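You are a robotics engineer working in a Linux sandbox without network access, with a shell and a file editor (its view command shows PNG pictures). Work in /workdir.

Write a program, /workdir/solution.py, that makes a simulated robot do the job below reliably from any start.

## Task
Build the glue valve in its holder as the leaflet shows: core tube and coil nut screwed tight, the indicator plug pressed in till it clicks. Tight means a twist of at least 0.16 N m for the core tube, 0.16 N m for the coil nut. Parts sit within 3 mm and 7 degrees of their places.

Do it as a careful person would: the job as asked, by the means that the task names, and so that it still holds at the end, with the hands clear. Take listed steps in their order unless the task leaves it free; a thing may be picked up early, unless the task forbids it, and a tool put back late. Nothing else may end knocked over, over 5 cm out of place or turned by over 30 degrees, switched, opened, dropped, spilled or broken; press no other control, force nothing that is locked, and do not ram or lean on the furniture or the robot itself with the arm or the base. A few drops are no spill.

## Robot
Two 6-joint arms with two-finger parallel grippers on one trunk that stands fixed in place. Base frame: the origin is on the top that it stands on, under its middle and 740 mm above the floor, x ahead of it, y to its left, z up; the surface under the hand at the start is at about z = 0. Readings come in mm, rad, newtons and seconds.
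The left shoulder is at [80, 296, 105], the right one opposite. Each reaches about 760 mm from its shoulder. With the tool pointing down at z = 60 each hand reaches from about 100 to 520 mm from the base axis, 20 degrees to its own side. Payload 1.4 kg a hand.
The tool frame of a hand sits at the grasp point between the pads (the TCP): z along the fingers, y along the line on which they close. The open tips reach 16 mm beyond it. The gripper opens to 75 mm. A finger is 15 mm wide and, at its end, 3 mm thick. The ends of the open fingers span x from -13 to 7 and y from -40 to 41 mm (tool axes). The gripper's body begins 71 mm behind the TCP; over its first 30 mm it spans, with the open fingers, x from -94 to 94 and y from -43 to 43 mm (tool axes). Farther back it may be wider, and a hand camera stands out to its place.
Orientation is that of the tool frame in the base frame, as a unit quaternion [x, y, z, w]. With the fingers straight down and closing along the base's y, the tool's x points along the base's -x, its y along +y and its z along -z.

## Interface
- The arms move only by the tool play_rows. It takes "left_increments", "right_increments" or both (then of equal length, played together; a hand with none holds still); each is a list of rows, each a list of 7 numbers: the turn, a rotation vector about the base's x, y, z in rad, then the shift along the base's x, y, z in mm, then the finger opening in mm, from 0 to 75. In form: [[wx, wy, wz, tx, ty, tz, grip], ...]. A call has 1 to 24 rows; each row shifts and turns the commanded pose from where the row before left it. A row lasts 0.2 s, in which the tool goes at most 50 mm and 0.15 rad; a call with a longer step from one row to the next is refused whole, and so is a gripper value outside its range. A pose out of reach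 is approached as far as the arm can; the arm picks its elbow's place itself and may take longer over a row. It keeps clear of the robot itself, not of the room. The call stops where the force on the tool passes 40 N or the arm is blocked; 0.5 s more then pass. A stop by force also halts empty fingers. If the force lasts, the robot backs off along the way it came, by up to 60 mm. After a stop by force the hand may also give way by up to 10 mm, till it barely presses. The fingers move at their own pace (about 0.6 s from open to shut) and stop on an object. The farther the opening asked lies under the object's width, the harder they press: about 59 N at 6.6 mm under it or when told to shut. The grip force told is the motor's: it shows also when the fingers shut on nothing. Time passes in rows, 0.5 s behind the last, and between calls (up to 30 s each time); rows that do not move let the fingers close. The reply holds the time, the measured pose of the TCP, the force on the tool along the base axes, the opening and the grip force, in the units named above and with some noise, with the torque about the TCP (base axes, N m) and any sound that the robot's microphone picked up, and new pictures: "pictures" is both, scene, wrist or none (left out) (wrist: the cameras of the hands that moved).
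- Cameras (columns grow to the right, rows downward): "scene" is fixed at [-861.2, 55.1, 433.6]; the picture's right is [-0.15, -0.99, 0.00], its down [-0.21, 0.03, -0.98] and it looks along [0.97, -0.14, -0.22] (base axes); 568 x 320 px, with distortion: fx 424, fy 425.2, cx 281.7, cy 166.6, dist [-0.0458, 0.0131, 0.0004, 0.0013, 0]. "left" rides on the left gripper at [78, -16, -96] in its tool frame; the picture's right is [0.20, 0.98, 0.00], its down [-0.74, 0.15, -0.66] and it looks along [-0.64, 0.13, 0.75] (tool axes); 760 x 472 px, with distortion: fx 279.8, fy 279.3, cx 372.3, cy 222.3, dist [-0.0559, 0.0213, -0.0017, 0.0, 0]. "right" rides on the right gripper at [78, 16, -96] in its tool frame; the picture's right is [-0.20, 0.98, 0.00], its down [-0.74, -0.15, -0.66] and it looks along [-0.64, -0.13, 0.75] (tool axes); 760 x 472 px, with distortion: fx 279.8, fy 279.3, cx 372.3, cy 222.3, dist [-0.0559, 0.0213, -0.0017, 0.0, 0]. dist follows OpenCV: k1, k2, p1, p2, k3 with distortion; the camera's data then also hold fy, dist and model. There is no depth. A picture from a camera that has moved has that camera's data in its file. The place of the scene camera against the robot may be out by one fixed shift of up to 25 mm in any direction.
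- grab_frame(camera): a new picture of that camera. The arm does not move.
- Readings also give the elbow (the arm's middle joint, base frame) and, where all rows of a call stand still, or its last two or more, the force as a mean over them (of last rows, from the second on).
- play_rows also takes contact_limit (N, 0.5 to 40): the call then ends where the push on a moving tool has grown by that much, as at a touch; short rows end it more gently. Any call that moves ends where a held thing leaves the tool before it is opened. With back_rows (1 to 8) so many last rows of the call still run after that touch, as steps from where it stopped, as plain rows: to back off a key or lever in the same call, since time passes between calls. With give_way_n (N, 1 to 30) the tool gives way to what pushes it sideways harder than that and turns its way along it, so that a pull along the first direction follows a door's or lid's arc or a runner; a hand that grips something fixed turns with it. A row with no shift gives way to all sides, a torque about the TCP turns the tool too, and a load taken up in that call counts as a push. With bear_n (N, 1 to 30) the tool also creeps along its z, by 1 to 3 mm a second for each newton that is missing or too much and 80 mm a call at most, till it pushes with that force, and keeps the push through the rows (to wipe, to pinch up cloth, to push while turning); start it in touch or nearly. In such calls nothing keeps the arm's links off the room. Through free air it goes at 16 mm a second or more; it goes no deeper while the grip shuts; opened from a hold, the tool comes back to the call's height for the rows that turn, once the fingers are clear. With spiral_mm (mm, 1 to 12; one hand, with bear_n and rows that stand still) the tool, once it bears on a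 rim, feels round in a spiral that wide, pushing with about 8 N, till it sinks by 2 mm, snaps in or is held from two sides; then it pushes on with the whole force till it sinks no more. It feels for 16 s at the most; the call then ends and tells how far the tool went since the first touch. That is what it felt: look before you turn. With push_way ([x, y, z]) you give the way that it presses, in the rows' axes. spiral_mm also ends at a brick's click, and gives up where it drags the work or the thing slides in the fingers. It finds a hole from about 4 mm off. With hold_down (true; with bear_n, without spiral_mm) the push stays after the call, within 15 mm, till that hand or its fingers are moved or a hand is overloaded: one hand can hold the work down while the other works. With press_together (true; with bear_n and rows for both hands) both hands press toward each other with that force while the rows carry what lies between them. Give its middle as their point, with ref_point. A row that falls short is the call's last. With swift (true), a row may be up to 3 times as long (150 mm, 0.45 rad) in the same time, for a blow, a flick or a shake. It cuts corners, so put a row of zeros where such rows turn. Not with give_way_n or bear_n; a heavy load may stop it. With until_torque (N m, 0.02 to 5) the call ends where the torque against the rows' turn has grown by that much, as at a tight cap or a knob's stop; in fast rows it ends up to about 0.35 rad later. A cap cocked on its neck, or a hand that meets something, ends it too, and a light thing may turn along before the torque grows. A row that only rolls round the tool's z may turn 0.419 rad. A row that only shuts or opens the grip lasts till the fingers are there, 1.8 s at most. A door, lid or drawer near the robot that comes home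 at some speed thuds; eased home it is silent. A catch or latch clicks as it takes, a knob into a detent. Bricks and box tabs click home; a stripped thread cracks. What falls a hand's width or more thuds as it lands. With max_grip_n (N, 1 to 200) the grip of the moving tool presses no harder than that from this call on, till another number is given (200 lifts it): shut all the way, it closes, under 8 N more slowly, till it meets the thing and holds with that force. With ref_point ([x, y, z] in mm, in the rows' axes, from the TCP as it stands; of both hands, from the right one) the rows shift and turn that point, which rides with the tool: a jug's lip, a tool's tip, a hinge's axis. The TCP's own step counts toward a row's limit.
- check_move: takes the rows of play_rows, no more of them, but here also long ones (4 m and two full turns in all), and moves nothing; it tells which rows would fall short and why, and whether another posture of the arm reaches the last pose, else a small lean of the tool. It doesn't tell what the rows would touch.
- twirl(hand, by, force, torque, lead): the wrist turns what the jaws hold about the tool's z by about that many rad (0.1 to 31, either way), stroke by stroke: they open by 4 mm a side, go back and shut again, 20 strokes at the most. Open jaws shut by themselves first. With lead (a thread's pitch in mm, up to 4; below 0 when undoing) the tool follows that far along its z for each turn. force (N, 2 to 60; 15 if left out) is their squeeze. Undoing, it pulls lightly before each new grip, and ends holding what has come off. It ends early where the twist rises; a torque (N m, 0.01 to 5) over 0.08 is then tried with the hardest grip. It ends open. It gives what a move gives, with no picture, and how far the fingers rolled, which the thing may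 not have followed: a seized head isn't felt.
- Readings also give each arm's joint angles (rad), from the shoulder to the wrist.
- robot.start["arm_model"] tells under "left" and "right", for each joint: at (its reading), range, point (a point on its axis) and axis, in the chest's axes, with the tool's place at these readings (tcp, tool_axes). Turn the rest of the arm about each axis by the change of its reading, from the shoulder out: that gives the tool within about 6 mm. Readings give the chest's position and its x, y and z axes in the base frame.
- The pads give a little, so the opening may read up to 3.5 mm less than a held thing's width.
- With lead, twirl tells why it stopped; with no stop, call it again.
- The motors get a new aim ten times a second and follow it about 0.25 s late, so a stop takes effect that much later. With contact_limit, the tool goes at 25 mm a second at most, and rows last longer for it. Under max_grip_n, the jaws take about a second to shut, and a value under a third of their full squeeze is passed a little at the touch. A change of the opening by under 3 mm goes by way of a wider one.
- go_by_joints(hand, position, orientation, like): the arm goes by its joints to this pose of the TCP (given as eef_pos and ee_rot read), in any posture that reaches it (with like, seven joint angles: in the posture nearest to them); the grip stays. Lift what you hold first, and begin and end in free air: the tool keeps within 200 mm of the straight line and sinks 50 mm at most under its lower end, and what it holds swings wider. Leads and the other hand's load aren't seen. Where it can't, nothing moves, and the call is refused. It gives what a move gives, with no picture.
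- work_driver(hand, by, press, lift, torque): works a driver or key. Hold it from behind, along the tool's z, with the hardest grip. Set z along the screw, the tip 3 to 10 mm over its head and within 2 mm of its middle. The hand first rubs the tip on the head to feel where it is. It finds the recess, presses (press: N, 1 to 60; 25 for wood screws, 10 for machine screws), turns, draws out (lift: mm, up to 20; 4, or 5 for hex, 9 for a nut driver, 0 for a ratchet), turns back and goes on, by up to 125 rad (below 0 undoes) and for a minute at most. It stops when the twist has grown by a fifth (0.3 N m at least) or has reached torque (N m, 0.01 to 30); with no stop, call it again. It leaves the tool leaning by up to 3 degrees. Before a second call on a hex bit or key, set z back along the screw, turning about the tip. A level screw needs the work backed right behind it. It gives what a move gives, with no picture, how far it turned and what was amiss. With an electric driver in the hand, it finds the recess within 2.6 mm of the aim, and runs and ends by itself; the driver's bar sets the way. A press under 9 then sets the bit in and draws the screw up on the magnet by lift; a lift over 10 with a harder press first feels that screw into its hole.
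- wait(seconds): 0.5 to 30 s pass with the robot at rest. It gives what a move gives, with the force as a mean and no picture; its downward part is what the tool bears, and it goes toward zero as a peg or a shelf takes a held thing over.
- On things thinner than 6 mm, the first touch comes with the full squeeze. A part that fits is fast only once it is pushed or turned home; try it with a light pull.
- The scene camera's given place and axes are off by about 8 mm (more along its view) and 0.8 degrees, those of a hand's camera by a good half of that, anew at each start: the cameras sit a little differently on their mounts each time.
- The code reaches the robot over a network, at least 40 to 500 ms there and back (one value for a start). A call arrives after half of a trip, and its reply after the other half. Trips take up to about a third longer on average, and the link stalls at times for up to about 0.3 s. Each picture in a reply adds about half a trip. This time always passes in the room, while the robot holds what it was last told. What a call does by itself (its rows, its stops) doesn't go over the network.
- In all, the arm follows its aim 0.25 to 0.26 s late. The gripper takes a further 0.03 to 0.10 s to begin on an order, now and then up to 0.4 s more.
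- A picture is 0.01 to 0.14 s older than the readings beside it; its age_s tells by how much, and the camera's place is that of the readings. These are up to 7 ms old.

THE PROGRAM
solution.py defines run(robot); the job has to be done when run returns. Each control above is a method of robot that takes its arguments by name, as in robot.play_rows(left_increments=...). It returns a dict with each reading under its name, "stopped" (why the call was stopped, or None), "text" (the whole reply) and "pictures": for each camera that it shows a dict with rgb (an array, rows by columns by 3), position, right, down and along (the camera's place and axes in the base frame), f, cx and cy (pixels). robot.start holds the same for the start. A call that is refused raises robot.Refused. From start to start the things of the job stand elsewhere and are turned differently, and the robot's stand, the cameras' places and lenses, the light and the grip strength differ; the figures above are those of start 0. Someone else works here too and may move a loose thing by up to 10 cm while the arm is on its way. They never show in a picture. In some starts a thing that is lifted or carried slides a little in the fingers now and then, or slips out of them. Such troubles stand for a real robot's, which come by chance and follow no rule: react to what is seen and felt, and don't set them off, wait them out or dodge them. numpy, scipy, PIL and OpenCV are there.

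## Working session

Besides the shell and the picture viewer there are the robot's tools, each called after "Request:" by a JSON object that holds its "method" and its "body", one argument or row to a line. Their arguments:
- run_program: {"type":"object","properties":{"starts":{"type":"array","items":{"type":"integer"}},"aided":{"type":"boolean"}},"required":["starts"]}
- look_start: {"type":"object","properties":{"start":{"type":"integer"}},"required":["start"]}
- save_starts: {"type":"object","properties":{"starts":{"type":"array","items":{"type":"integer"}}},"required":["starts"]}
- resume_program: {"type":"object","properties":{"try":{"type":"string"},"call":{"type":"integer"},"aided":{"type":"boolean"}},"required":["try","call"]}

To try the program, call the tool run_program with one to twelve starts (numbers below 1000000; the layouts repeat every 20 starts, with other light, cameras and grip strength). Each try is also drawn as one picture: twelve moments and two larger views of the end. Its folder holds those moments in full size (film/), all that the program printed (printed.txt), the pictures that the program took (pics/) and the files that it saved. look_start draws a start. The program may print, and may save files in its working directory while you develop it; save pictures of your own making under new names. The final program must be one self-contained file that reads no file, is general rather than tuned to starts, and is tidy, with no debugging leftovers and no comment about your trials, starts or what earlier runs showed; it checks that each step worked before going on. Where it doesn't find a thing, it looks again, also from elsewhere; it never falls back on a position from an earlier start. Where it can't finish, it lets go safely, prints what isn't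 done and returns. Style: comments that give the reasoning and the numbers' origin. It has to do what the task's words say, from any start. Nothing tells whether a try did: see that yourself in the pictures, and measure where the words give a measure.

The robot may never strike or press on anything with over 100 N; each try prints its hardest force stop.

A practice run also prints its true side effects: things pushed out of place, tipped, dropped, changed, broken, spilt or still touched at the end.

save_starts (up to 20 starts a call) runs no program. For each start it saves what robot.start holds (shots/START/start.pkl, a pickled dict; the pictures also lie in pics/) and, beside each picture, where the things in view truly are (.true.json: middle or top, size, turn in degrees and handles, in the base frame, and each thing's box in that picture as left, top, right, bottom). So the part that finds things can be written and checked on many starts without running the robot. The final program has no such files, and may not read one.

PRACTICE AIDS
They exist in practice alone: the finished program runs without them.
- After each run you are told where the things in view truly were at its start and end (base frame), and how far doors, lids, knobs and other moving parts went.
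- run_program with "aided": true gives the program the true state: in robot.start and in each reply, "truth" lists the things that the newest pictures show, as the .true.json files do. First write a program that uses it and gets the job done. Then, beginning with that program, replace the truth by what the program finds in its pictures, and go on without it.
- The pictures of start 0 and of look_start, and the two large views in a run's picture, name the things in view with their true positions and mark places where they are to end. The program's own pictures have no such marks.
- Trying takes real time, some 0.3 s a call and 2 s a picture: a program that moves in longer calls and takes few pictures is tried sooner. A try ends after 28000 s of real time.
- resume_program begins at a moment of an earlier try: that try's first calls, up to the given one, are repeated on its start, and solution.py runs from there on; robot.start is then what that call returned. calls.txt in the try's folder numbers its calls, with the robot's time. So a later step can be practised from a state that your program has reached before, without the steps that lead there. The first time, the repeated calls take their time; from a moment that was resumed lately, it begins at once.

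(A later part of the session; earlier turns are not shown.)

```bash
cd /workdir; cat src/d_view.py src/e_links.py src/f_belief.py
```

```text
# ---------------------------------------------------------------- pictures

class View:
    """A picture without lens distortion, and the pose T of its camera."""

    def __init__(self, picture, T):
        self.T = T
        self.K = np.array([[picture['f'], 0, picture['cx']],
                           [0, picture.get('fy', picture['f']), picture['cy']], [0, 0, 1]])
        self.size = np.array(picture['rgb'].shape[1::-1])
        maps = cv2.initUndistortRectifyMap(self.K, np.array(picture.get('dist', np.zeros(5)), float), None,
                                           self.K, tuple(map(int, self.size)), cv2.CV_32FC1)
        self.rgb = cv2.remap(picture['rgb'], *maps, cv2.INTER_CUBIC, borderMode=cv2.BORDER_REPLICATE)
        lab = cv2.cvtColor(self.rgb.astype(np.float32) / 255, cv2.COLOR_RGB2Lab)
        self.lab = cv2.GaussianBlur(lab, (0, 0), .6)
        # Edge directions as doubled angles, so that both sides of a line agree; a step
        # of 3 Lab units a pixel, a little above the grain, counts half.
        gx, gy = (cv2.Sobel(self.lab, cv2.CV_32F, *d) / 8 for d in ((1, 0), (0, 1)))
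        xx, xy, yy = (gx * gx).sum(2), (gx * gy).sum(2), (gy * gy).sum(2)
        self.grain = cv2.GaussianBlur(np.dstack([xx - yy, 2 * xy]) / (xx + yy + 9)[..., None], (0, 0), 1)

    @property
    def eye(self):
        return self.T[:3, 3]

    def pixels(self, points):
        c = (points - self.eye) @ self.T[:3, :3]
        return c[..., :2] / np.maximum(c[..., 2:], 1) * self.K.diagonal()[:2] + self.K[:2, 2]

    def rays(self, uv):
        flat = (np.asarray(uv, float) - self.K[:2, 2]) / self.K.diagonal()[:2]
        return unit(np.concatenate([flat, np.ones_like(flat[..., :1])], -1)) @ self.T[:3, :3].T

    def coarse_cast(self, placed):
        """The paints of (model, pose) pairs as a picture, cast for every third pixel."""
        uv = np.mgrid[1:self.size[0] + 2:3, 1:self.size[1] + 2:3].T
        paint = cast(placed, self.eye, self.rays(uv).reshape(-1, 3))[1].reshape(uv.shape[:2])
        return paint.repeat(3, 0).repeat(3, 1)[:self.size[1], :self.size[0]]

    def at_height(self, uv, z):
        d = self.rays(uv)
        return self.eye + d * (z - self.eye[2]) / np.minimum(d[..., 2:], -1e-3)

    def shows(self, points, hiding=()):
        uv = self.pixels(points)
        ok = ((uv > 3) & (uv < self.size - 4)).all(1)
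        sight = points[ok] - self.eye
        ok[ok] = first_hit(hiding, self.eye, unit(sight)) > norm(sight) - .4
        return ok

    def outline(self, model, T, hiding=(), spacing=3.):
        """Visible edge points of a model, their pixels, and the normals of the edges there."""
        gap = spacing * norm(self.eye - T[:3, 3]) / self.K[0, 0]
        points, ways = map(np.vstack, zip(*(solid.edges(apply(inv(T), self.eye), gap) for solid in model)))
        points, ways = apply(T, points), ways @ T[:3, :3].T
        ok = self.shows(points, [(model, T), *hiding])
        uv = self.pixels(points[ok])
        along = unit(self.pixels(points[ok] + .1 * ways[ok]) - uv)
        return points[ok], uv, along[:, ::-1] * [-1, 1]

    def nearest_edges(self, uv, normals, reach):
        """Offset (pixels) and weight (0 to 1) of the best edge along each normal."""
        steps = np.arange(-reach - 1, reach + 1.01, .5)
        at = uv[:, None] + steps[:, None] * normals[:, None]
        along = normals[:, None, ::-1] * [1, -1]
        colour = sum(sample(self.lab, at + k * along) for k in (-1, 0, 1)) / 3
        slope = norm(colour[:, 2:] - colour[:, :-2])
        before, here, after = slope[:, :-2], slope[:, 1:-1], slope[:, 2:]
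        peak = (here >= before) & (here > after)
        offset = steps[2:-2] + .25 * (before - after) / np.minimum(before - 2 * here + after, -1e-6)
        merit = np.where(peak, here / (here + 4) * np.exp(-.5 * (offset / (.6 * reach)) ** 2), 0)
        best = np.arange(len(uv)), merit.argmax(1)
        return offset[best] * peak[best], peak[best] * here[best] ** 2 / (here[best] ** 2 + 9)

    def sensitivity(self, points, normals, origin):
        """Pixels along the normals for each change of a pose at `origin`."""
        c = (points - self.eye) @ self.T[:3, :3]
        m = normals * self.K.diagonal()[:2]
        g = np.c_[m, -(m * c[:, :2]).sum(1) / c[:, 2]] / c[:, 2:] @ self.T[:3, :3].T
        return np.c_[g, np.cross(points - origin, g)]

    def slide(self, model, T, cov, hiding):
        """Shift a model, as far as `cov` (3 x 3) allows, till it lies on edges. Gives a score and the pose."""
        points, uv, n = self.outline(model, T, hiding, 4.)
        if len(uv) < 8:
            return -1, T
        middle = points.mean(0)
        A = self.sensitivity(np.array([middle, middle]), np.eye(2), middle)[:, :3]
        S = A @ cov @ A.T + .3 * np.eye(2)
        shifts = np.mgrid[-45:46, -45:46].reshape(2, -1).T
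        doubt = (shifts @ inv(S) * shifts).sum(1)
        shifts, doubt = shifts[doubt < 11], doubt[doubt < 11]
        grain = sample(self.grain, uv + shifts[:, None])
        score = (grain[..., 0] * (n[:, 0] ** 2 - n[:, 1] ** 2) + grain[..., 1] * 2 * n.prod(1)).mean(1) - doubt / 200
        return score.max(), pose(cov @ A.T @ inv(S) @ shifts[score.argmax()]) @ T

    def search(self, model, T, cov, hiding):
        """The same for each step of the turn that is least known; a step moves the model's ends by 3 pixels."""
        corners = corners_of(model)
        middle = carry(T[:3, :3] @ corners.mean(0))[:3]
        across = np.eye(3) - np.outer(T[:3, 2], T[:3, 2]) * all(isinstance(solid, Lathe) for solid in model)
        variances, axes = np.linalg.eigh(across @ cov[3:, 3:] @ across)
        sd = np.sqrt(variances[-1]) + 1e-9
        step = 3 * norm(T[:3, 3] - self.eye) / self.K[0, 0] / (np.ptp(corners, axis=0).max() / 2) / sd
        steps = step * np.arange(-int(2.5 / step), int(2.5 / step) + 1)
        way = cov[:, 3:] @ axes[:, -1] / sd * (len(steps) > 1)
        left = middle @ (cov - np.outer(way, way)) @ middle.T
        tried = [(*self.slide(model, nudge(T, k * way), left, hiding), k) for k in steps]
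        return max(tried, key=lambda one: one[0] - one[2] ** 2 / 200)[1]


def sample(image, uv):
    uv = uv.astype(np.float32)
    return cv2.remap(image, uv[..., 0], uv[..., 1], cv2.INTER_LINEAR, borderMode=cv2.BORDER_REPLICATE)


def label_at(labels, uv):
    uv = uv.clip(-9, 9999).astype(np.float32)
    return cv2.remap(labels, uv[..., 0], uv[..., 1], cv2.INTER_NEAREST, borderValue=HIDDEN)


class Fit:
    """A model laid on the edges of a picture, near a pose that is known to `cov`.

    quality is the share of its edges that were found. info and pull are the picture's own
    part of the normal equations for the change from the expected pose.
    """

    def __init__(self, view, model, expected, cov, hiding):
        self.T = view.search(model, expected, cov, hiding)
        self.quality, self.count, self.surprise = 0, 0, 0
        prior = inv(cov + spread(.01, .01))
        for reach in 5, 3.5, 2.5, 1.5, 1.5:         # pixels
            points, uv, normals = view.outline(model, self.T, hiding)
            if len(uv) < 8:
                self.quality = 0
                return
            offset, weight = view.nearest_edges(uv, normals, reach)
            A = view.sensitivity(points, normals, self.T[:3, 3])
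            so_far, step = change_to(self.T, expected), np.zeros(6)
            for _ in range(5):
                miss = offset - A @ step
                weighted = A.T * weight / (1 + (miss / (.35 * reach)) ** 2) ** 2
                self.info = weighted @ A
                step = np.linalg.solve(self.info + prior, weighted @ offset - prior @ so_far)
            self.T = nudge(self.T, step)
        change = change_to(self.T, expected)
        self.pull = (self.info + prior) @ change
        self.surprise = np.sqrt(change @ prior @ change)
        self.quality, self.count = np.mean(weight * np.exp(-.5 * (miss / .6) ** 2)), len(uv)


# ---------------------------------------------------------------- kinematics

JOINTS = [0, 1, 3, 4, 5, 6]                 # of the seven readings, the third is no joint


class Links:
    """An arm as drawn: a swivel, three parallel hinges, a wrist swing and a roll.

    Its tool stands at Rz(q0) Ry(q1 + q2 + q3) Rx(q4) Rz(q5), and the last two axes meet, so
    both ways of the kinematics have a closed form. The methods take stacks of postures.
    """

    def __init__(self, model, chest):
        point, axis = np.array(model['point'])[JOINTS] + chest, np.array(model['axis'])[JOINTS]
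        self.sense = np.where([1, 0, 0, 0, 1, 1], np.sign(axis[0, 2]), 1)   # one arm counts mirrored
        self.range = np.sort(self.posture(np.transpose(model['range'])), axis=0).T
        wrist = point[4] + axis[4] * (axis[4] @ (point[5] - point[4]))
        chain = np.array([*point[:4], wrist, np.array(model['tcp']) + chest])
        self.base = chain[0]
        frames = self.frames(self.posture(model['at']))[[0, 1, 2, 3, 5]]
        self.links = np.einsum('kji,kj->ki', frames, np.diff(chain, axis=0)) * [1, 0, 1]

    def posture(self, readings):
        return (np.array(readings)[..., JOINTS] - [0, 0, 0, 0, np.pi / 2, 0]) * self.sense

    @staticmethod
    def frames(q):
        turns = rot(q[..., None] * [Z, Y, Y, Y, X, Z])
        return np.stack(list(itertools.accumulate(np.moveaxis(turns, -3, 0), np.matmul)), -3)

    def chain(self, q):
        """Tool pose; points on the six axes; the six axes."""
        R = self.frames(q)
        steps = (R[..., [0, 1, 2, 3, 5], :, :] @ self.links[..., None])[..., 0]
        points = self.base + np.cumsum(np.insert(steps, 0, 0, axis=-2), -2)
        axes = (R @ np.array([Z, Y, Y, Y, X, Z])[..., None])[..., 0]
        return pose(points[..., 5, :], R[..., 5, :, :]), points[..., [0, 1, 2, 3, 4, 4], :], axes

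    def tool(self, q):
        return self.chain(q)[0]

    def jacobian(self, q):
        T, points, axes = self.chain(q)
        return np.vstack([np.cross(axes, T[:3, 3] - points).T, axes.T])

    def angles(self, T):
        """Joint angles (elbow up) for tool poses; NaN where the arm is too short."""
        wrist = T[..., :3, 3] - T[..., :3, :3] @ self.links[4] - self.base
        swivel = np.arctan2(wrist[..., 1], wrist[..., 0])
        M = rot(-swivel[..., None] * Z) @ T[..., :3, :3]
        pitch = np.arctan2(M[..., 0, 2], M[..., 2, 2]) % (2 * np.pi)
        # In the arm's plane, as complex numbers z + i x, a hinge multiplies by exp(i q).
        post, upper, fore, palm = self.links[:4, 2] + 1j * self.links[:4, 0]
        span = wrist[..., 2] + 1j * norm(wrist[..., :2]) - post - palm * np.exp(1j * pitch)
        with np.errstate(invalid='ignore'):
            bend = np.arccos((abs(span) ** 2 - abs(upper) ** 2 - abs(fore) ** 2) / (2 * abs(upper * fore)))
        elbow = bend - np.angle(fore / upper)
        shoulder = np.angle(span * np.conj(upper + fore * np.exp(1j * elbow)))
        return np.stack([swivel, shoulder, elbow, pitch - shoulder - elbow,
                         -np.arcsin(M[..., 1, 2].clip(-1, 1)), np.arctan2(M[..., 1, 0], M[..., 1, 1])], -1)

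    def slack(self, q):
        """Degrees to the nearest joint limit; negative where q is no solution."""
        room = np.minimum(q - self.range[:, 0], self.range[:, 1] - q).min(-1)
        return np.nan_to_num(room / DEG, nan=-90)

    def weight(self, q):
        """Torque of the arm's weight on each joint (N m), from rough masses of the links."""
        T, points, axes = self.chain(q)
        hand = T[..., :3, 3] + T[..., :3, :3] @ [-30, 0, -85]
        middles = np.stack([*np.moveaxis(points[..., 1:5, :] + points[..., 2:, :], -2, 0) / 2, hand], -2)
        beyond = np.triu(np.ones((6, 6)))[:, 1:] * [1.3, 1., .45, .4, .75]
        lever = beyond @ middles - beyond.sum(1)[:, None] * points
        return (np.cross(lever, -9.81e-3 * Z) * axes).sum(-1)


# ---------------------------------------------------------------- what is known, and how well

class Belief:
    """One Kalman filter over the arms' errors, the cameras' mounts and the poses of all things.

    A frame is a pair: a pose, and its Jacobian by the filter's state.
    """

    def __init__(self, sizes):
        ends = np.cumsum(list(sizes.values()))
        self.rows = {key: slice(end - n, end) for (key, n), end in zip(sizes.items(), ends)}
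        self.value = {}
        self.P = np.zeros((ends[-1], ends[-1]))

    def put(self, key, value, cov, tie=None):
        """Set a block anew; `tie` tells how it depends on the present state."""
        rows = self.rows[key]
        tie = np.zeros((len(cov), len(self.P))) if tie is None else tie
        cross = tie @ self.P
        self.P[rows], self.P[:, rows] = cross, cross.T
        self.P[rows, rows] = cross @ tie.T + cov
        self.value[key] = value

    def loosen(self, key, cov):
        self.P[self.rows[key], self.rows[key]] += cov

    def fade(self, key, keep, cov):
        rows = self.rows[key]
        self.put(key, keep * self.value[key], cov, keep * np.eye(len(self.P))[rows])

    def ground(self):
        return np.eye(4), np.zeros((6, len(self.P)))

    def frame(self, key, parent):
        (T, G), local = parent, self.value[key]
        G = carry(T[:3, :3] @ local[:3, 3]) @ G
        G[:, self.rows[key]] += twice(T)
        return T @ local, G

    def cov(self, G):
        return G @ self.P @ G.T

    def learn(self, G, info, pull):
        """Take in a measurement of G x, given by its normal equations."""
        gain = self.P @ G.T @ inv(np.eye(len(G)) + info @ self.cov(G))
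        step = gain @ pull
        self.P -= gain @ info @ G @ self.P
        self.P = (self.P + self.P.T) / 2
        for key, old in self.value.items():
            change = step[self.rows[key]]
            self.value[key] = nudge(old, change) if old.ndim == 2 else old + change


def against(frame, other):
    """Jacobian of one frame as it appears to another (in the base's axes)."""
    return frame[1] - carry(frame[0][:3, 3] - other[0][:3, 3]) @ other[1]


# The links stand off the motors' readings by fixed offsets, by bending under their weight
# (degrees per N m), by play (degrees, behind the last movement) and by a rest that changes
# with the posture. Means and spreads were measured by looking at the holder from many sides.
ERRORS = np.r_[np.zeros(6), 0, .05, .15, .3, .7, 0, -.1, -.04, -.01, -.04, -.08, -.08] * DEG
ERRORS_SD = np.r_[np.full(6, 1.5), 0, .05, .08, .3, .4, 0, .04, .03, .03, .04, .04, .04] * DEG
REST_SD = np.array([.06, .06, .08, .15, .15, .15]) * DEG


class Arm:
    """An arm as it truly stands."""

    def __init__(self, name, start, belief):
        self.name, self.belief = name, belief
        self.links = Links(start['arm_model'][name], np.array(start['chest position']))
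        self.q = self.links.posture(start[name + '_joint angles'])
        self.play = np.zeros(6)
        self.read(start)
        picture = start['pictures'][name]
        axes = np.array([picture['right'], picture['down'], picture['along']]).T
        given = pose(picture['position'], rot(rotvec(axes)))
        belief.put((name, 'errors'), ERRORS, np.diag(ERRORS_SD ** 2))
        belief.put((name, 'rest'), np.zeros(6), np.diag(REST_SD ** 2))
        belief.put((name, 'foot'), pose(self.links.base), spread(.5, .1))
        belief.put((name, 'flange'), np.eye(4), spread(.7, .3))
        belief.put((name, 'camera'), inv(self.links.tool(self.q)) @ given, spread(5, .5))

    @staticmethod
    def blocks(name):
        return {(name, key): 18 if key == 'errors' else 6 for key in ('errors', 'rest', 'foot', 'flange', 'camera')}

    def read(self, reply):
        """Joint angles are told to 0.03 degrees, the tool's place to 0.1 mm: use both."""
        q = self.links.posture(reply[self.name + '_joint angles'])
        J = self.links.jacobian(q)[:3]
        miss = reply[self.name + '_eef_pos'] - self.links.tool(q)[:3, 3]
        q += J.T @ np.linalg.solve(J @ J.T + (.1 / .03 / DEG) ** 2 * np.eye(3), miss)
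        moved, self.q = q - self.q, q
        self.play = np.clip(self.play + moved / (.1 * DEG), -1, 1)
        self.opening = reply[self.name + '_opening']
        if (self.name, 'rest') in self.belief.value:
            keep = np.exp(-norm(moved) / .6)
            jitter = np.minimum(.015 * DEG + .1 * abs(moved), .04 * DEG)
            self.belief.fade((self.name, 'rest'), keep, np.diag((1 - keep ** 2) * REST_SD ** 2 + jitter ** 2))

    def causes(self, q, play):
        """What each of the 18 error numbers is multiplied by, as three rows of six."""
        return np.stack(np.broadcast_arrays(1., self.links.weight(q), play), -2)

    def error(self, q, play):
        errors, rest = (self.belief.value[self.name, key] for key in ('errors', 'rest'))
        return (self.causes(q, play) * errors.reshape(3, 6)).sum(-2) + rest

    def tool_frame(self, q=None, play=None):
        q, play = (self.q, self.play) if q is None else (q, play)
        true = q + self.error(q, play)
        foot, G = self.belief.frame((self.name, 'foot'), self.belief.ground())
        T = foot @ pose(-self.links.base) @ self.links.tool(true)
        G, J = carry(T[:3, 3] - foot[:3, 3]) @ G, self.links.jacobian(true)
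        G[:, self.belief.rows[self.name, 'errors']] = np.tile(J, 3) * self.causes(q, play).ravel()
        G[:, self.belief.rows[self.name, 'rest']] = J
        return self.belief.frame((self.name, 'flange'), (T, G))

    def camera_frame(self, *stance):
        return self.belief.frame((self.name, 'camera'), self.tool_frame(*stance))

    @property
    def T(self):
        return self.tool_frame()[0]

    def tool(self, q):
        """True tool poses at these readings."""
        foot, flange = (self.belief.value[self.name, key] for key in ('foot', 'flange'))
        return foot @ pose(-self.links.base) @ self.links.tool(q + self.error(q, self.play)) @ flange

    def angles(self, T):
        """The readings at which the tool truly has these poses."""
        foot, flange = (self.belief.value[self.name, key] for key in ('foot', 'flange'))
        q = true = self.links.angles(pose(self.links.base) @ inv(foot) @ T @ inv(flange))
        for _ in range(2):
            q = true - self.error(q, self.play)
        return q
```

```bash
cd /workdir; cat src/g_world.py
```

```text
# ---------------------------------------------------------------- the bench as it is seen

def tints(rgb):
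    """log(red / green), log(blue / green) and log(green) of each pixel."""
    r, g, b = np.log(cv2.GaussianBlur(rgb.astype(np.float32), (0, 0), .7) + 6).transpose(2, 0, 1)
    return np.dstack([r - g, b - g, g])


def wood_among(tint, usual, within):
    return np.median(np.vstack([tint[(abs(tint - usual) < within).all(-1)], usual]), axis=0)


class Shot(View):
    """A hand camera's picture, with the stance of the arm that took it."""

    def __init__(self, picture, arm):
        self.arm, self.stance = arm, (arm.q, arm.play)
        self.hand, self.seen = hand_model(round(arm.opening)), {}
        super().__init__(picture, np.eye(4))
        self.refresh()

    def refresh(self):
        self.frame = self.arm.camera_frame(*self.stance)
        self.T = self.frame[0]
        self.own_hand = self.hand, self.arm.tool_frame(*self.stance)[0]

    def paints(self):
        """The paint of each pixel.

        Told by its tints less the wood's own in this picture: so taken, they hardly change with
        the light or the colour cast. In one camera the wood's hue stays within 0.03 and 0.05.
        """
        tint = tints(self.rgb)
        hand = cv2.dilate(self.coarse_cast([self.own_hand]), np.ones((7, 7))) > 0
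        red, blue, light = (tint - wood_among(tint[~hand], self.arm.wood, (.06, .1, .6))).transpose(2, 0, 1)
        rules = {HIDDEN: hand, BLUE: (red < -.35) & (blue > .5), RED: (red > .1) & (red + .5 * blue > .2),
                 BRASS: (blue < -.25) & (light > -1.3), BLACK: light + np.minimum(red - blue, 0) < -1.15, GREY: blue - red > .17}
        return np.select(list(rules.values()), list(rules), WOOD).astype(np.uint8)


class World:
    """The arms and the things, as far as they have been seen."""

    def __init__(self, start):
        self.belief = Belief({**Arm.blocks('right'), **Arm.blocks('left'), **dict.fromkeys(MODELS, 6)})
        self.arms = {name: Arm(name, start, self.belief) for name in HANDS}
        self.lost = {}                  # for each thing that has to be looked for: where it was last
        self.shots = []                 # the pictures that were taken to look round
        self.clutter = np.full((71, 141), 999.)
        self.carrier = {}               # for each known thing: the arm that holds it, or None

    def other(self, arm):
        return next(other for other in self.arms.values() if other is not arm)

    def frame(self, name):
        arm = self.carrier[name]
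        return self.belief.frame(name, arm.tool_frame() if arm else self.belief.ground())

    def at(self, name):
        return self.frame(name)[0]

    def last_seen(self, name):
        return self.lost[name] if name in self.lost else self.at(name)

    def placed(self, but=()):
        return [(MODELS[name], self.at(name)) for name in self.carrier if name not in but] + [MOUNTS]

    def set_down(self, name, T, cov, tie=None):
        self.carrier[name] = None
        self.lost.pop(name, None)
        self.belief.put(name, T, cov, tie)

    def lose(self, name):
        if name in self.carrier:
            self.lost[name] = self.at(name)
            del self.carrier[name]

    def is_gone(self, shot, name):
        """Whether a picture shows bare wood, and none of its edges, where a thing should be."""
        if name in shot.seen and shot.seen[name].quality > .4:
            return False
        middle = middle_of(name)[0]
        points = apply(self.at(name), middle + .7 * (part_points(name)[:, :3] - middle))
        shown = shot.shows(points, self.hiding(shot, but=[name]))
        return shown.mean() > .7 and np.mean(label_at(shot.paints, shot.pixels(points[None, shown])) == WOOD) > .9

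    def wood_at(self, spots, paints=lambda shot: shot.paints):
        """For spots on the bench, the pictures' vote: from 1 (all show wood) to -1 (all show something else)."""
        votes = []
        for shot in self.shots:
            shot.refresh()
            paint = label_at(paints(shot), shot.pixels(np.insert(spots.astype(float), 2, 0, -1)))
            votes.append(np.select([paint == WOOD, paint != HIDDEN], [1, -1], 0))
        return np.sum(votes, 0) / np.maximum(np.count_nonzero(votes, 0), 1)

    def map_clutter(self):
        """For the bench in cells of 10 mm: how far it is to the next thing that is none of the job's."""
        spots = 10 * np.mgrid[-70:71, 0:71].T[..., ::-1]
        apart = gap_to(self.placed(), np.insert(spots, 2, [[5], [0]], -1)[..., None, :]) > 20
        strange = cv2.morphologyEx(np.uint8(apart & (self.wood_at(spots, self.unexplained) < -.5)), cv2.MORPH_OPEN, np.ones((3, 3)))
        self.clutter = 10 * cv2.distanceTransform(1 - strange, cv2.DIST_L2, 5) - 5

    def gap_to_clutter(self, balls):
        """Such things are taken to be 75 mm high."""
        x, y = np.moveaxis(np.rint(balls[..., :2] / 10 + [0, 70]).clip(0, [70, 140]).astype(int), -1, 0)
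        return (np.maximum(self.clutter[x, y], balls[..., 2] - 75) - balls[..., 3]).min(-1)

    def looseness(self, name, T):
        """How far a thing that was just found may be from its stance: on the holder's plate it may lean."""
        middle = apply(T, middle_of(name)[0])
        leans = name in PARTS and gap_to([(MODELS['holder'], self.at('holder'))], moved_balls(T, part_points(name))[None]) < 6
        cov = spread((5, 5, 5), (10, 10, 10)) if leans else spread((5, 5, .1), (.1, .1, 10))
        return carry(T[:3, 3] - middle) @ cov @ carry(T[:3, 3] - middle).T

    def unexplained(self, shot, name=None):
        """A picture's paints, less what the known things (but one) account for."""
        shot.refresh()
        drawn, paints = shot.coarse_cast(self.placed(but=[name])), shot.paints.copy()
        near = lambda mask, pixels: cv2.dilate(mask.astype(np.uint8), np.ones((2 * pixels + 1,) * 2)) > 0
        for paint, seen in *zip(*[(BLUE, BRASS, GREY, BLACK, RED)] * 2), (MIRROR, GREY), (MIRROR, BRASS):
            paints[near(drawn == paint, 3) & (paints == seen)] = HIDDEN
        paints[np.where(paints == WOOD, drawn > 0, near(drawn == HIDDEN, 10))] = HIDDEN
        return paints

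    def may_have_turned(self, name, degrees):
        """Allow for an unseen turn of a part about its own axis."""
        axes = twice(self.belief.value[name])
        self.belief.loosen(name, axes @ spread(0, (0, 0, degrees)) @ axes.T)

    def respin(self, name, up):
        """Turn a round part's frame about its axis till its x points most toward `up`."""
        up = up @ self.at(name)[:3, :2]
        if name in ROUND and norm(up) > .3:
            self.belief.value[name] = self.belief.value[name] @ turn(Z, heading(up))

    def hiding(self, shot, but=()):
        hands = [shot.own_hand] + [(hand_model(round(arm.opening)), arm.T) for arm in self.arms.values() if arm is not shot.arm]
        return hands + self.placed(but)

    def fit(self, shot, name, extra=0.):
        """Look for a known thing where it should be; `extra` widens the search."""
        shot.refresh()
        frame, hiding = self.frame(name), self.hiding(shot, but=[name])
        T, cov = frame[0], self.belief.cov(against(frame, shot.frame)) + self.blur(shot, name, frame[0]) + extra
        return Fit(shot, MODELS[name], T, cov, hiding)

    def slip(self, name):
        """How a held part may slide and turn between the pads (covariance in the tool's axes)."""
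        held = self.belief.value[name]
        down = self.carrier[name].T[2, :3] * [1, 0, 1]
        cov = spread((2, .03, 2), (.1, 5, .1))
        cov[:3, :3] += 3 ** 2 * np.outer(down, down)
        return carry(held[:3, 3] - PAD) @ cov @ carry(held[:3, 3] - PAD).T

    @staticmethod
    def blur(shot, name, T):
        """What no number of edge points removes: a fifth of a pixel, and 0.2 mm in the model's size."""
        corners = corners_of(MODELS[name])
        lever, size = T[:3, :3] @ corners.mean(0), np.sort(np.ptp(corners, axis=0))[1] / 2
        sight = T[:3, 3] + lever - shot.eye
        cov = spread(.2 * norm(sight) / shot.K[0, 0], .2 + np.degrees(.1 / size))
        cov[:3, :3] += (.2 / size) ** 2 * np.outer(sight, sight)
        return carry(-lever) @ cov @ carry(-lever).T

    def absorb(self, shot, name, fit):
        frame = self.frame(name)
        damp = inv(np.eye(6) + fit.info @ self.blur(shot, name, frame[0]))
        self.belief.learn(against(frame, shot.frame), damp @ fit.info, damp @ fit.pull)
        shot.refresh()

    def track(self, shot, names=None):
        """Fit the known things, the surest first. Leaves each one's quality in shot.seen."""
        doubt = {name: self.belief.cov(against(self.frame(name), shot.frame))[:3, :3].trace() for name in self.carrier}
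        for name in sorted(names or doubt, key=lambda name: (name != 'holder', doubt[name])):
            if name == 'leaflet' or name != 'holder' and norm(self.at(name)[:3, 3] - shot.eye) > 380:
                continue
            fit, arm = self.fit(shot, name), self.carrier[name]
            for scale in (1, 9) if arm is shot.arm else ():
                if scale == 1 or fit.quality < .4:
                    slid = self.fit(shot, name, scale * twice(arm.T) @ self.slip(name) @ twice(arm.T).T)
                    if slid.count >= 25 and slid.quality > max(1.3 * fit.quality, .38):
                        self.belief.loosen(name, scale * self.slip(name))
                        fit = slid
            if fit.count >= 20:
                shot.seen[name] = fit
                if fit.quality > .35 and fit.surprise < 5:
                    self.absorb(shot, name, fit)

    def review(self, shots, names):
        """Track things in earlier pictures; in each, the arm had a rest error of its own."""
        for shot in shots:
            self.belief.fade((shot.arm.name, 'rest'), 0, np.diag(REST_SD ** 2))
            self.track(shot, names)
            self.belief.fade((shot.arm.name, 'rest'), 0, np.diag(REST_SD ** 2))

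    def attach(self, name, arm):
        """From now on a thing goes with this arm's tool, or (None) stays on the bench."""
        frame, parent = self.frame(name), arm.tool_frame() if arm else self.belief.ground()
        self.belief.put(name, inv(parent[0]) @ frame[0], np.zeros((6, 6)), twice(parent[0]).T @ against(frame, parent))
        self.carrier[name] = arm

    def grasped(self, name, arm):
        """The fingers have shut: that moves a part to their middle and its axis into their plane."""
        self.attach(name, arm)
        held = self.belief.value[name]
        lever = held[:3, 2] * (held[:3, 2] @ (PAD - held[:3, 3]))
        self.belief.loosen(name, carry(-lever) @ spread((.25, 1, .25), (2, 1, 2)) @ carry(-lever).T)
        A = np.array([carry(lever)[1] / .2, np.r_[0, 0, 0, np.cross(held[:3, 2], Y)] / (.5 * DEG)])
        miss = -np.array([(held[1, 3] + lever[1]) / .2, held[1, 2] / (.5 * DEG)])
        self.belief.learn(np.eye(len(self.belief.P))[self.belief.rows[name]], A.T @ A, A.T @ miss)

    def learn_camera(self, arm, pictures):
        """From pictures of the bench: the wood's tints, and the camera's place by the two fingertips.

        The brightest value of each pixel over several pictures leaves the dark fingers on a
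        clean ground. The end of a finger, as it shows, is 6.5 mm ahead of the TCP, 1.6 mm
        outside its pad and 16 mm along the tool.
        """
        arm.wood = np.median([wood_among(tints(p['rgb']), (.15, -.3, 5), (.14, .2, .6)) for p in pictures], axis=0)
        key = arm.name, 'camera'
        given = self.belief.value[key]
        view = View({**pictures[0], 'rgb': np.max([p['rgb'] for p in pictures], axis=0)}, given)
        tips = np.array([[6.5, s * (arm.opening / 2 + 1.6), 16] for s in (1, -1)])
        seen = [finger_end(view.lab[..., 0], *uv) for uv in view.pixels(tips).astype(int)]
        tips, seen, normals = np.repeat(tips, 2, 0), np.repeat(seen, 2, 0), np.tile(np.eye(2), (2, 1))
        G = np.eye(len(self.belief.P))[self.belief.rows[key]]
        change = np.zeros(6)
        for _ in range(4):
            view.T = nudge(given, change)
            A = -view.sensitivity(tips, normals, view.eye) / .3         # good to 0.3 pixels
            pull = A.T @ (((seen - view.pixels(tips)) * normals).sum(1) / .3 + A @ change)
            change = np.linalg.solve(A.T @ A + inv(self.belief.cov(G)), pull)
        self.belief.learn(G, A.T @ A, pull)


def finger_end(lightness, u, v, zoom=6):
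    """The highest pixel of the dark wedge that comes into the patch round (u, v) from below."""
    patch = cv2.resize(lightness[v - 45:v + 60, u - 50:u + 50], None, fx=zoom, fy=zoom, interpolation=cv2.INTER_CUBIC)
    level = (np.percentile(patch[-10 * zoom:], 3) + np.median(patch)) / 2
    for _ in range(2):
        labels = cv2.connectedComponents((patch < level).astype(np.uint8))[1]
        rows, columns = np.nonzero(labels == np.bincount(labels[-5 * zoom:].ravel(), minlength=2)[1:].argmax() + 1)
        y = rows.min()
        x = columns[rows < y + 2.5 * zoom].mean()
        near = patch[max(y - 5 * zoom, 0):y + 10 * zoom, max(int(x) - 8 * zoom, 0):int(x) + 8 * zoom]
        level = np.percentile(near, [3, 70]).mean()
    return np.array([u - 50, v - 45]) + (np.array([x, y]) + .5) / zoom - .5
```

```bash
cd /workdir; cat src/h_find.py src/i_room.py
```

```text
# ---------------------------------------------------------------- finding things

KEY = {**dict.fromkeys(MODELS, GREY), 'holder': RED, 'rack': BLACK, 'coil': BLACK, 'body': BLUE, 'nozzle': BRASS, 'nut': BRASS}

IN_RACK = {'spring': 24, 'plug': 21}        # the height of the part's foot in one of the rack's four holes

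# What a pixel (column: the paint seen) says for a thing that has a paint there (row). Steel
# mirrors the wood. The first row is for a margin round the thing, where it should have ended.
#                wood blue brass grey black red hidden
GAIN = {WOOD: [0, -1, -1, -1, -1, -1, -.1],
        BLUE: [-1, 1, -.5, .2, .3, -.5, 0],
        BRASS: [-.7, -.5, 1, -.3, 0, -.2, 0],
        GREY: [-.25, -.5, -.5, 1, 0, -.5, 0],
        BLACK: [-1, -.3, .2, .2, 1, -.3, 0],
        RED: [-.7, -.5, 0, 0, .2, 1, 0],
        MIRROR: [0, -.5, 0, .7, 0, -.5, 0]}


def blobs(mask):
    """Middle and size (pixels) of each connected patch of a mask."""
    mask = cv2.morphologyEx(mask.astype(np.uint8), cv2.MORPH_OPEN, np.ones((2, 2)))
    stats, middles = cv2.connectedComponentsWithStats(cv2.morphologyEx(mask, cv2.MORPH_CLOSE, np.ones((5, 5))))[2:]
    return zip(middles[1:], stats[1:, cv2.CC_STAT_AREA])


def middle_of(name):
    corners = corners_of(MODELS[name])
    return (corners.min(0) + corners.max(0)) / 2, norm(np.ptp(corners, axis=0)) / 2


def resting(name, R, spot=(0, 0)):
    """The pose in which a thing, turned by R, touches the bench with its middle over a spot."""
    return pose(np.r_[spot - apply(R, middle_of(name)[0])[:2], -apply(R, corners_of(MODELS[name]))[:, 2].min()]) @ R


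def ways_to_rest(name):
    """How a thing can be turned when it rests on the bench: upright first, then lying with its x up."""
    upright, lying, over = turn(Y, (0, -90, 180))
    return {'holder': [upright], 'rack': [upright], 'needle': [lying],
            'tube': [upright, turn(Y, -99.5)]                   # on its collar's rim and its shoulder
            }.get(name, [upright, lying, over] + [*turn(X, (-90, 90))] * (name not in ROUND))


@functools.lru_cache
def stances(name):
    """The same as poses, at turns 20 degrees apart."""
    return [resting(name, spin @ R) for R in ways_to_rest(name)
            for spin in turn(Z, [0] if name in ROUND and abs(R[2, 2]) > .9 else range(0, 360, 20))]


Sighting = collections.namedtuple('Sighting', 'merit T shot views usual')     # views: in how many its edges fit


class Finder:
    """Looks for one thing in some pictures: first by its paints, then by its edges."""

    def __init__(self, world, name, shots, near, within):
        self.world, self.name, self.shots, self.near, self.within = world, name, shots, near, within
        self.middle, self.radius = middle_of(name)
        self.paints = {shot: world.unexplained(shot, name) for shot in shots}

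    def match(self, shot, T, reach):
        """How well the thing's paints agree with a picture (up to 1), and its pose, best shifted by
        up to `reach` sixteenths of its radius."""
        middle = apply(T, self.middle)
        centre, step = shot.pixels(middle), self.radius * shot.K[0, 0] / max((middle - shot.eye) @ shot.T[:3, 2], 50) / 16
        grid = lambda n: centre + step * np.mgrid[-n:n + 1, -n:n + 1].T
        drawn = cast([(MODELS[self.name], T)], shot.eye, shot.rays(grid(19)).reshape(-1, 3))[1].reshape(39, 39)
        seen = label_at(self.paints[shot], grid(19 + reach))
        margin = cv2.dilate(drawn, np.ones((7, 7))).astype(bool) & ~cv2.dilate(drawn, np.ones((3, 3))).astype(bool)
        total = lambda values, mask: cv2.matchTemplate(np.float32(values), np.float32(mask), cv2.TM_CCORR)
        mean = lambda paint, mask: total(np.take(GAIN[paint], seen), mask) / np.maximum(total(seen != HIDDEN, mask), .6 * mask.sum() + .1)
        weights = np.sqrt(np.bincount(drawn[drawn > 0]))        # small patches, like the red inlet, tell the turn
        scores = mean(0, margin) + sum(mean(paint, drawn == paint) * w / weights.sum() for paint, w in enumerate(weights) if w)
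        best = np.unravel_index(scores.argmax(), scores.shape)
        return scores[best], pose(shot.at_height(grid(reach)[best], middle[2]) - middle) @ T

    def guesses(self, shot):
        """For each patch of the thing's main paint and of about its size, the stances that match best."""
        leaflet = [(MODELS[name], self.world.at(name)) for name in self.world.carrier if name == 'leaflet']
        for centre, pixels in blobs(self.paints[shot] == KEY[self.name]):
            spot = shot.at_height(centre, 15)
            sight = spot - shot.eye
            size = np.sqrt(pixels) * (sight @ shot.T[:3, 2]) / shot.K[0, 0] / self.radius
            within = min(400 + 4 * self.radius, first_hit(leaflet, shot.eye, unit(sight)[None])[0])
            if norm(sight) < within and .25 < size < 2.2 and pixels > 20 and norm(spot[:2] - self.near) < self.within:
                on_plate = self.name in PARTS and (abs(apply(inv(self.world.at('holder')), spot)[:2]) < (62, 44)).all()
                for floor in (0, 8)[:1 + on_plate]:
                    poses = [pose(shot.at_height(centre, m[2] + floor) - m) @ T for T in stances(self.name) for m in [apply(T, self.middle)]
                             if self.name != 'holder' or T[:3, 1] @ spot > 0]       # its lettering faces the worker
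                    yield from sorted((self.match(shot, T, 8) for T in poses), key=lambda match: -match[0] * self.usual(match[1]))[:3]

    def seats(self):
        """Sightings of the spring or the plug in the rack's holes.

        The white leaflet may be right behind them, so clear edges are enough; an empty hole's fit to 0.37 in the mean.
        """
        for x in (-66, -22, 22, 66) if self.name in IN_RACK and 'rack' in self.world.carrier else ():
            T = self.world.at('rack') @ pose((x, 0, IN_RACK[self.name]))
            points = apply(T, part_points(self.name)[:, :3])
            size = {shot: shot.shows(points, self.world.hiding(shot, but=[self.name])).mean() / norm(shot.eye - T[:3, 3]) for shot in self.shots}
            shots = [shot for shot in sorted(size, key=size.get, reverse=True)[:3] if size[shot] >= max(size.values()) / 2]
            edges, poses = map(np.array, zip(*(self.check(shot, T) for shot in shots)))
            if edges.mean() > .45 or edges.max() > .36 and self.scores(T).max() > .15:
                yield Sighting(edges.mean(), poses[edges.argmax()], shots[edges.argmax()], (edges > .36).sum(), True)

    def spots(self):
        """The likeliest poses on the bench, each with the picture that gave it."""
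        guesses = [(score, T, shot) for shot in self.shots for score, T in self.guesses(shot) if score > .1]
        things, distinct = self.world.placed(but=[self.name, 'holder']), []
        for _, T, shot in sorted(guesses, key=lambda guess: -guess[0]):
            if len(distinct) < 20 and not any(self.alike(T, other) for other, _ in distinct):
                distinct += [(T, shot)] * int(gap_to(things, moved_balls(T, part_points(self.name))[None])[0] > -7)
        for T, shot in sorted(distinct, key=lambda guess: -self.scores(guess[0]).sum() * self.usual(guess[0]))[:6]:
            middle = pose(apply(T, self.middle))
            turned = [self.match(shot, middle @ spin @ inv(middle) @ T, 3) for spin in turn(Z, range(-15, 16, 5))]
            yield max(turned, key=lambda match: match[0])[1], shot

    def scores(self, T):
        """The paints' agreement in each picture; those from afar count less."""
        return np.array([self.match(shot, T, 5)[0] * min(1, 350 / norm(shot.eye - T[:3, 3])) ** 2 for shot in self.shots])

    def alike(self, T, other):
        turned = angle_between(T[:3, 2], other[:3, 2]) if self.name in ROUND else norm(rotvec(T @ inv(other))) / DEG
        return turned < 25 and norm(apply(T, self.middle) - apply(other, self.middle)) < self.radius / 2

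    def usual(self, T):
        """Of stances that look much alike, the one in which such a thing is laid out is the likelier."""
        as_laid_out = abs(T[2, 2] - ways_to_rest(self.name)[0][2, 2]) < .1 and T[2, 3] > IN_RACK.get(self.name, 0) - 5
        return 1.25 if as_laid_out else 1

    def check(self, shot, T):
        """Lay the model on the picture's edges. Gives their quality and the pose, at the same height."""
        cov = self.world.belief.cov(against((T, 0), shot.frame)) + self.world.looseness(self.name, T)
        fit = Fit(shot, MODELS[self.name], T, cov, self.world.hiding(shot, but=[self.name]))
        was, found = apply(T, self.middle), apply(fit.T, self.middle)
        spin = turn(Z, rotvec(fit.T @ inv(T))[2] / DEG)
        return fit.quality * min(1, fit.count / 30), pose(shot.at_height(shot.pixels(found), was[2])) @ spin @ pose(-was) @ T

    def on_bench(self):
        """Sightings on the bench. The edges of other things fit to 0.35 at most."""
        for T, shot in self.spots():
            quality, T = self.check(shot, T)
            paint = self.scores(T)
            others = [self.shots[k] for k in np.argsort(-paint)[:3] if paint[k] > .1 and self.shots[k] is not shot]
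            edges = np.array([quality] + [self.check(other, T)[0] for other in others[:2]])
            if edges.max() > .36 and paint.max() > .15:
                yield Sighting(edges.mean() * paint.clip(-.1).sum() * self.usual(T), T, shot, (edges > .36).sum(), self.usual(T) > 1)

    def best(self):
        found = self.shots and (list(self.seats()) or list(self.on_bench()))
        return max(found, key=lambda sighting: sighting.merit, default=None)

    def accept(self, sighting):
        T, first, world = sighting.T, sighting.shot, self.world
        aside = np.sqrt(world.belief.cov(against((T, 0), first.frame)).diagonal()[:2].max())
        world.set_down(self.name, T, world.looseness(self.name, T) + spread((aside, aside, 0), 0))
        world.review(sorted(self.shots, key=lambda shot: (shot is not first, shot.arm is not first.arm, norm(shot.eye - T[:3, 3]))), [self.name])


def find_leaflet(world):
    """It stands behind the holder, facing the same way: a footprint with wood before and beside it."""
    cell, best = 5, []
    spots = np.mgrid[-450:451:cell, 0:451:cell].T
    shape = np.ones((22, 96), np.float32)           # 110 x 480 mm
    shape[6:, 6:-6] = -.5
    for yaw in range(-12, 13, 2):
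        T = world.at('holder') @ turn(Z, yaw)
        wood = world.wood_at(apply(T, np.insert(spots, 2, 0, -1))[..., :2]).astype(np.float32)
        _, score, _, (u, v) = cv2.minMaxLoc(cv2.matchTemplate(wood, shape, cv2.TM_CCORR))
        best.append((score / abs(shape).sum(), T @ pose((*spots[v, u] + [47.5 * cell, 5.5 * cell + 96], 0))))
    return max(best, key=lambda found: found[0])[1]


# ---------------------------------------------------------------- room to move

def finger_balls():
    """Balls (x, y from the pad, z, radius) that fill a finger's wedge."""
    balls = []
    for z in (14.5, 11, 7, 2, -4, -11, -20, -30, -41, -53):
        far, thick = np.interp(-z, [-14, 8, 58], [-2.7, -21.6, -62]), np.interp(-z, [-16, 8, 58], [3.2, 6.2, 26])
        r = thick / 2
        balls += [(x, r, z, r) for x in np.linspace(7.3 - r, far + r, int(np.clip((7.3 - far) / thick, 3, 5)))]
    return np.array(balls)


FINGER = finger_balls()
PALM = np.array([(x, y, -75, 14) for x in (-58, -40, -22) for y in (-50, -25, 0, 25, 50)]
                + [(-44, 0, -112, 42), (-44, 0, -160, 42), (30, 0, -105, 24), (78, 16, -98, 22), (78, -16, -98, 22)])
HAND = np.vstack([FINGER, FINGER * [1, -1, 1, 1], PALM])
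FINGERTIP = HAND[:, 2] > -25


def hand_balls(opening):
    """The hand's balls for an opening, or for a stack of them."""
    outward = np.outer(np.repeat([1, -1, 0], [len(FINGER), len(FINGER), len(PALM)]), [0, .5, 0, 0])
    return HAND + np.multiply.outer(opening, outward)


@functools.lru_cache
def part_points(name):
    """Points on a part's edges, as balls of no size."""
    points = np.vstack([solid.edges(eye, 7)[0] for solid in MODELS[name] for eye in (np.array([300, 200, 400.]), np.array([-300, -200, -400.]))])
    points = points[np.unique(np.round(points / 5), axis=0, return_index=True)[1]]
    return np.c_[points, np.zeros(len(points))]


def moved_balls(T, balls):
    centres = balls[..., :3] @ np.swapaxes(T[..., :3, :3], -1, -2) + T[..., None, :3, 3]
    return np.concatenate([centres, np.broadcast_to(balls[..., 3:], centres.shape[:-1] + (1,))], -1)


def link_balls(arm, q):
    """Balls along the upper arm, forearm and wrist; the links are up to 80 mm thick."""
    joints = arm.links.chain(q)[1]
    share = np.linspace(0, 1, 6)[:, None]
    centres = np.concatenate([joints[..., k, None, :] * (1 - share) + joints[..., k + 1, None, :] * share for k in (1, 2)]
                             + [joints[..., 4:5, :]], -2)
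    return np.concatenate([centres, np.full(centres.shape[:-1] + (1,), 45.)], -1)


def gap_to_arm(arm, q, balls):
    """From an arm in a posture, less 60 mm: at up to that distance the robot's own guard stops the arms."""
    theirs = np.vstack([moved_balls(arm.tool(q), np.vstack([hand_balls(75)[::8], PALM[::2], PALM[-5:]])), link_balls(arm, q)])
    mine = balls[..., (balls.reshape(-1, *balls.shape[-2:])[0, :, 3] > 20) | (np.arange(balls.shape[-2]) % 4 == 0), None, :]
    return (norm(mine[..., :3] - theirs[:, :3]) - mine[..., 3] - theirs[:, 3]).min((-1, -2)) - 60


def gap_to(placed, balls, far=40.):
    """Least distance, up to `far`, of each set of balls (n, m, 4) from (model, pose) pairs."""
    flat = balls.reshape(-1, 4)
    gap = np.full(len(flat), far)
    for model, T in placed:
        local, corners = apply(inv(T), flat[:, :3]), corners_of(model)
        outside = np.maximum(corners.min(0) - local, local - corners.max(0)).max(1)
        near = np.flatnonzero(outside - flat[:, 3] < gap)
        for solid in model if len(near) else ():
            gap[near] = np.minimum(gap[near], solid.distance(local[near]) - flat[near, 3])
    return gap.reshape(balls.shape[:-1]).min(-1)


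def height_of(balls):
    return (balls[..., 2] - balls[..., 3]).min(-1)
```

```bash
cd /workdir; cat src/j_motion.py
```

```text
# ---------------------------------------------------------------- moving

# Friction keeps each joint behind its aim: degrees going up and going down, and degrees more for
# each N m that it carries. Measured at the ends of slow moves.
LAG = np.array([[.3, .4, .85, .75, .8, .7], [.3, .45, 1.15, .55, .8, .9]]) * DEG
LAG_BY_LOAD = np.array([[0, .065, 0, 0, 0, 0], [0, .12, 0, .7, 0, 0]]) * DEG
LEVER = np.array([380, 380, 300, 240, 170, 90.])     # about how many mm of the hand a rad of each joint moves


class Rig:
    """The robot's controls, for arms that stick and trail."""

    def __init__(self, robot):
        self.robot, self.reply, self.world = robot, robot.start, World(robot.start)
        self.snapped, self.recent = False, []
        for arm in self.world.arms.values():
            arm.aim, arm.grip = arm.q, 75.
            arm.kick = np.zeros((2, 6))             # what a pulse needs beyond the lag to start a joint

    def call(self, control, **arguments):
        self.reply = getattr(self.robot, control)(**arguments)
        for arm in self.world.arms.values():
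            arm.read(self.reply)
        self.snapped |= any(sound in self.reply['text'].partition('heard')[2][:40] for sound in ('snap', 'click'))

    def play(self, arm, aims, **options):
        """Give the motors these aims, one a row."""
        path = [arm.aim]
        for aim in np.clip(aims, *(arm.links.range + [.006, -.006]).T):
            change = change_to(*arm.links.tool(np.array([aim, path[-1]])))
            n = int(max(norm(change[:3]) / 45, norm(change[3:]) / .14)) + 1     # the limits of a row
            path += list(np.linspace(path[-1], aim, n + 1)[1:])
        poses = arm.links.tool(np.array(path))
        rows = [[*map(float, np.roll(change_to(b, a), 3)), float(arm.grip)] for a, b in zip(poses, poses[1:])]
        for first in range(0, len(rows), 24):
            self.call('play_rows', **{arm.name + '_increments': rows[first:first + 24]}, **options)
            stopped = self.reply['stopped'] or 'short by' in self.reply['text'] and 'it fell short of its aim'
            if (held := self.held_by(arm)) and arm.opening < 3:
                self.world.lose(held)
                stopped = 'the %s slipped out' % held
            if stopped:
                self.realign(arm)
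                raise Trouble('the %s arm stopped: %s' % (arm.name, stopped))
        arm.aim = path[-1]

    def realign(self, arm):
        """Give the present pose as the aim.

        Rows count from the last aim, and their sum drifts from it by 0.01 degrees a call; after
        a stop it is not known at all.
        """
        arm.aim = arm.q
        with contextlib.suppress(self.robot.Refused):
            self.call('go_by_joints', hand=arm.name, position=list(self.reply[arm.name + '_eef_pos']),
                      orientation=list(self.reply[arm.name + '_ee_rot']), like=list(self.reply[arm.name + '_joint angles']))

    @staticmethod
    def lag(arm, q, way):
        return np.where(way > 0, *LAG + LAG_BY_LOAD * abs(arm.links.weight(q)))

    def follow(self, arm, path):
        """Lead the joints through these postures, each aim ahead by the joint's lag."""
        if arm.links.slack(path).min() < -2:
            raise Trouble('a move leaves the reach of the %s arm' % arm.name)
        path = np.vstack([arm.q, path])
        aims, way, mark = [], np.zeros(6), path[0]
        for q in path[1:]:
            clear = abs(q - mark) > .1 * DEG
            way, mark = np.where(clear, np.sign(q - mark), way), np.where(clear, q, mark)
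            aims.append(q + way * self.lag(arm, q, way))
        aims = [aim if abs(arm.links.angles(arm.links.tool(aim)) - aim).max() < .01 else q for aim, q in zip(aims, path[1:])]
        self.play(arm, aims + aims[-1:])

    def pulse(self, arm, wanted):
        """Move joints by fractions of a degree.

        A joint that is pulled steadily breaks loose with a jump of 0.3 degrees. A short pull
        that is taken back moves it by about 0.7 of what lies beyond a threshold; the
        thresholds are learnt from what each pulse did.
        """
        before, way = arm.q, np.sign(wanted)
        side = (way < 0).astype(int), np.arange(6)
        beyond = np.minimum(abs(wanted) / .7, abs(wanted) + .15 * DEG)
        size = 1.05 * self.lag(arm, before, way) + arm.kick[side] + beyond
        self.play(arm, [before + way * size] * 2 + [before + wanted])
        done = (arm.q - before) * way
        short = abs(wanted) - done + np.where(done < .04 * DEG, .06 * DEG, 0)
        arm.kick[side] = np.clip(arm.kick[side] + abs(way) * np.clip(.8 * short, -.25 * DEG, .25 * DEG), -.5 * DEG, .7 * DEG)

    def settle(self, arm, goal, point=None, mm=.3, degrees=.6, height=.8, tries=12):
        """Bring the tool to a pose. `point` (tool frame) is what has to be right to `mm` sideways."""
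        point = pose(np.zeros(3) if point is None else point)
        scale = 1 / np.r_[mm, mm, height, np.full(3, degrees * DEG)]
        subsets = np.array(list(itertools.product((0, 1), repeat=6)))
        for k in range(tries + 1):
            T = arm.T
            miss = change_to(goal @ point, T @ point) * scale
            if max(norm(miss[:2]), abs(miss[2]), norm(miss[3:])) < 1:
                return True
            if k == tries:
                return False
            # Each joint that moves adds an error of its own (0.06 degrees at best), so move as few as will do.
            J = scale[:, None] * (carry(T[:3, :3] @ point[:3, 3]) @ arm.links.jacobian(arm.q))
            A = J * subsets[:, None, :]
            steps = np.linalg.solve(A.transpose(0, 2, 1) @ A + np.eye(6), (miss @ A)[..., None])[..., 0]
            scatter = norm(J.T) * .055 * DEG * subsets
            self.pulse(arm, steps[(norm(miss - steps @ J.T) ** 2 + norm(scatter) ** 2).argmin()])

    def line(self, arm, goal, step=8.):
        """Go straight to a pose, `step` mm a row."""
        T = arm.T
        change = change_to(goal, T)
        n = int(max(norm(change[:3]) / step, norm(change[3:]) * 200 / step)) + 1
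        self.follow(arm, arm.angles(np.array([nudge(T, change * k / n) for k in range(1, n + 1)])))

    def held_by(self, arm):
        return next((name for name, carrier in self.world.carrier.items() if carrier is arm), None)

    def room(self, arm, q):
        """For postures: the distance from all known things, and the height above the bench.

        More than 550 mm to the side the bench is not surveyed, and counts as 70 mm higher.
        """
        held = self.held_by(arm)
        balls = hand_balls(arm.opening)
        if held:
            balls = np.vstack([balls, moved_balls(self.world.belief.value[held], part_points(held))])
        balls = np.concatenate([moved_balls(arm.tool(q), balls), link_balls(arm, q)[:, 3:]], 1)
        other = self.world.other(arm)
        gap = np.minimum(gap_to(self.world.placed(but=[held]), balls), gap_to_arm(other, other.q, balls))
        return np.c_[gap, height_of(balls - (abs(balls[..., 1:2]) > 550) * [0, 0, 70, 0])]

    def route(self, arm, goal):
        """Postures from here to `goal` that keep 20 mm from things and 75 mm above the bench.

        The height clears any loose part, wherever someone may have put it. Both margins
        shrink toward the ends. Detours lift the hand by leaning the shoulder back.
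        """
        ends = np.array([arm.q, goal])
        at_ends, chance = self.room(arm, ends), np.random.default_rng(0)
        lifts = [(a, b) for a in (0, 8, 16, 28) for b in (0, 8, 16, 28)]
        detours = [ends - np.outer(lift, [0, DEG, 0, 0, 0, 0]) for lift in sorted(lifts, key=sum)]
        detours += [ends + chance.normal([0, -.4, 0, 0, 0, 0], [.2, .5, .3, .4, .2, .5], (2, 6)) * k / 150 for k in range(20, 220)]
        for via in detours:
            corners = [ends[0], *via, ends[1]]
            path = np.vstack([np.linspace(a, b, int(norm((b - a) * LEVER) / 12) + 2)[1:] for a, b in zip(corners, corners[1:])])
            if arm.links.slack(via).min() < min(2, arm.links.slack(ends).min()):
                continue
            from_ends = norm(arm.tool(path)[:, None, :3, 3] - arm.tool(ends)[:, :3, 3])
            needed = np.minimum([20, 75], (at_ends - 1 + from_ends[..., None] * [.1, .4]).min(1))
            if (self.room(arm, path) > needed).all():
                return corners
        raise Trouble('no free way for the %s arm' % arm.name)

    def travel(self, arm, goal):
        """Go to a posture through free air, slowly near both ends."""
        corners = np.array(self.route(arm, goal))
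        arm.kick *= .6
        marks = np.r_[0, np.cumsum(norm(np.diff(corners, axis=0) * LEVER) + 1e-6)]
        steps, s = list(marks[1:]), 0
        while (s := s + min(42, 8 + .6 * min(s, marks[-1] - s))) < marks[-1] - 3:
            if abs(marks - s).min() > 4:
                steps.append(s)
        steps = np.unique(np.round(steps, 3))
        self.follow(arm, np.array([np.interp(steps, marks, joint) for joint in corners.T]).T)
        self.realign(arm)

    def fingers(self, arm, opening, force=200):
        arm.grip = opening
        self.play(arm, [arm.aim], max_grip_n=force)

    def picture(self, arm):
        self.play(arm, [arm.aim], pictures='wrist')
        return self.reply['pictures'][arm.name]

    def look(self, arm):
        """Take a picture and correct the poses of all that it shows."""
        shot = Shot(self.picture(arm), arm)
        self.world.track(shot)
        self.recent = [shot]
        return shot
```

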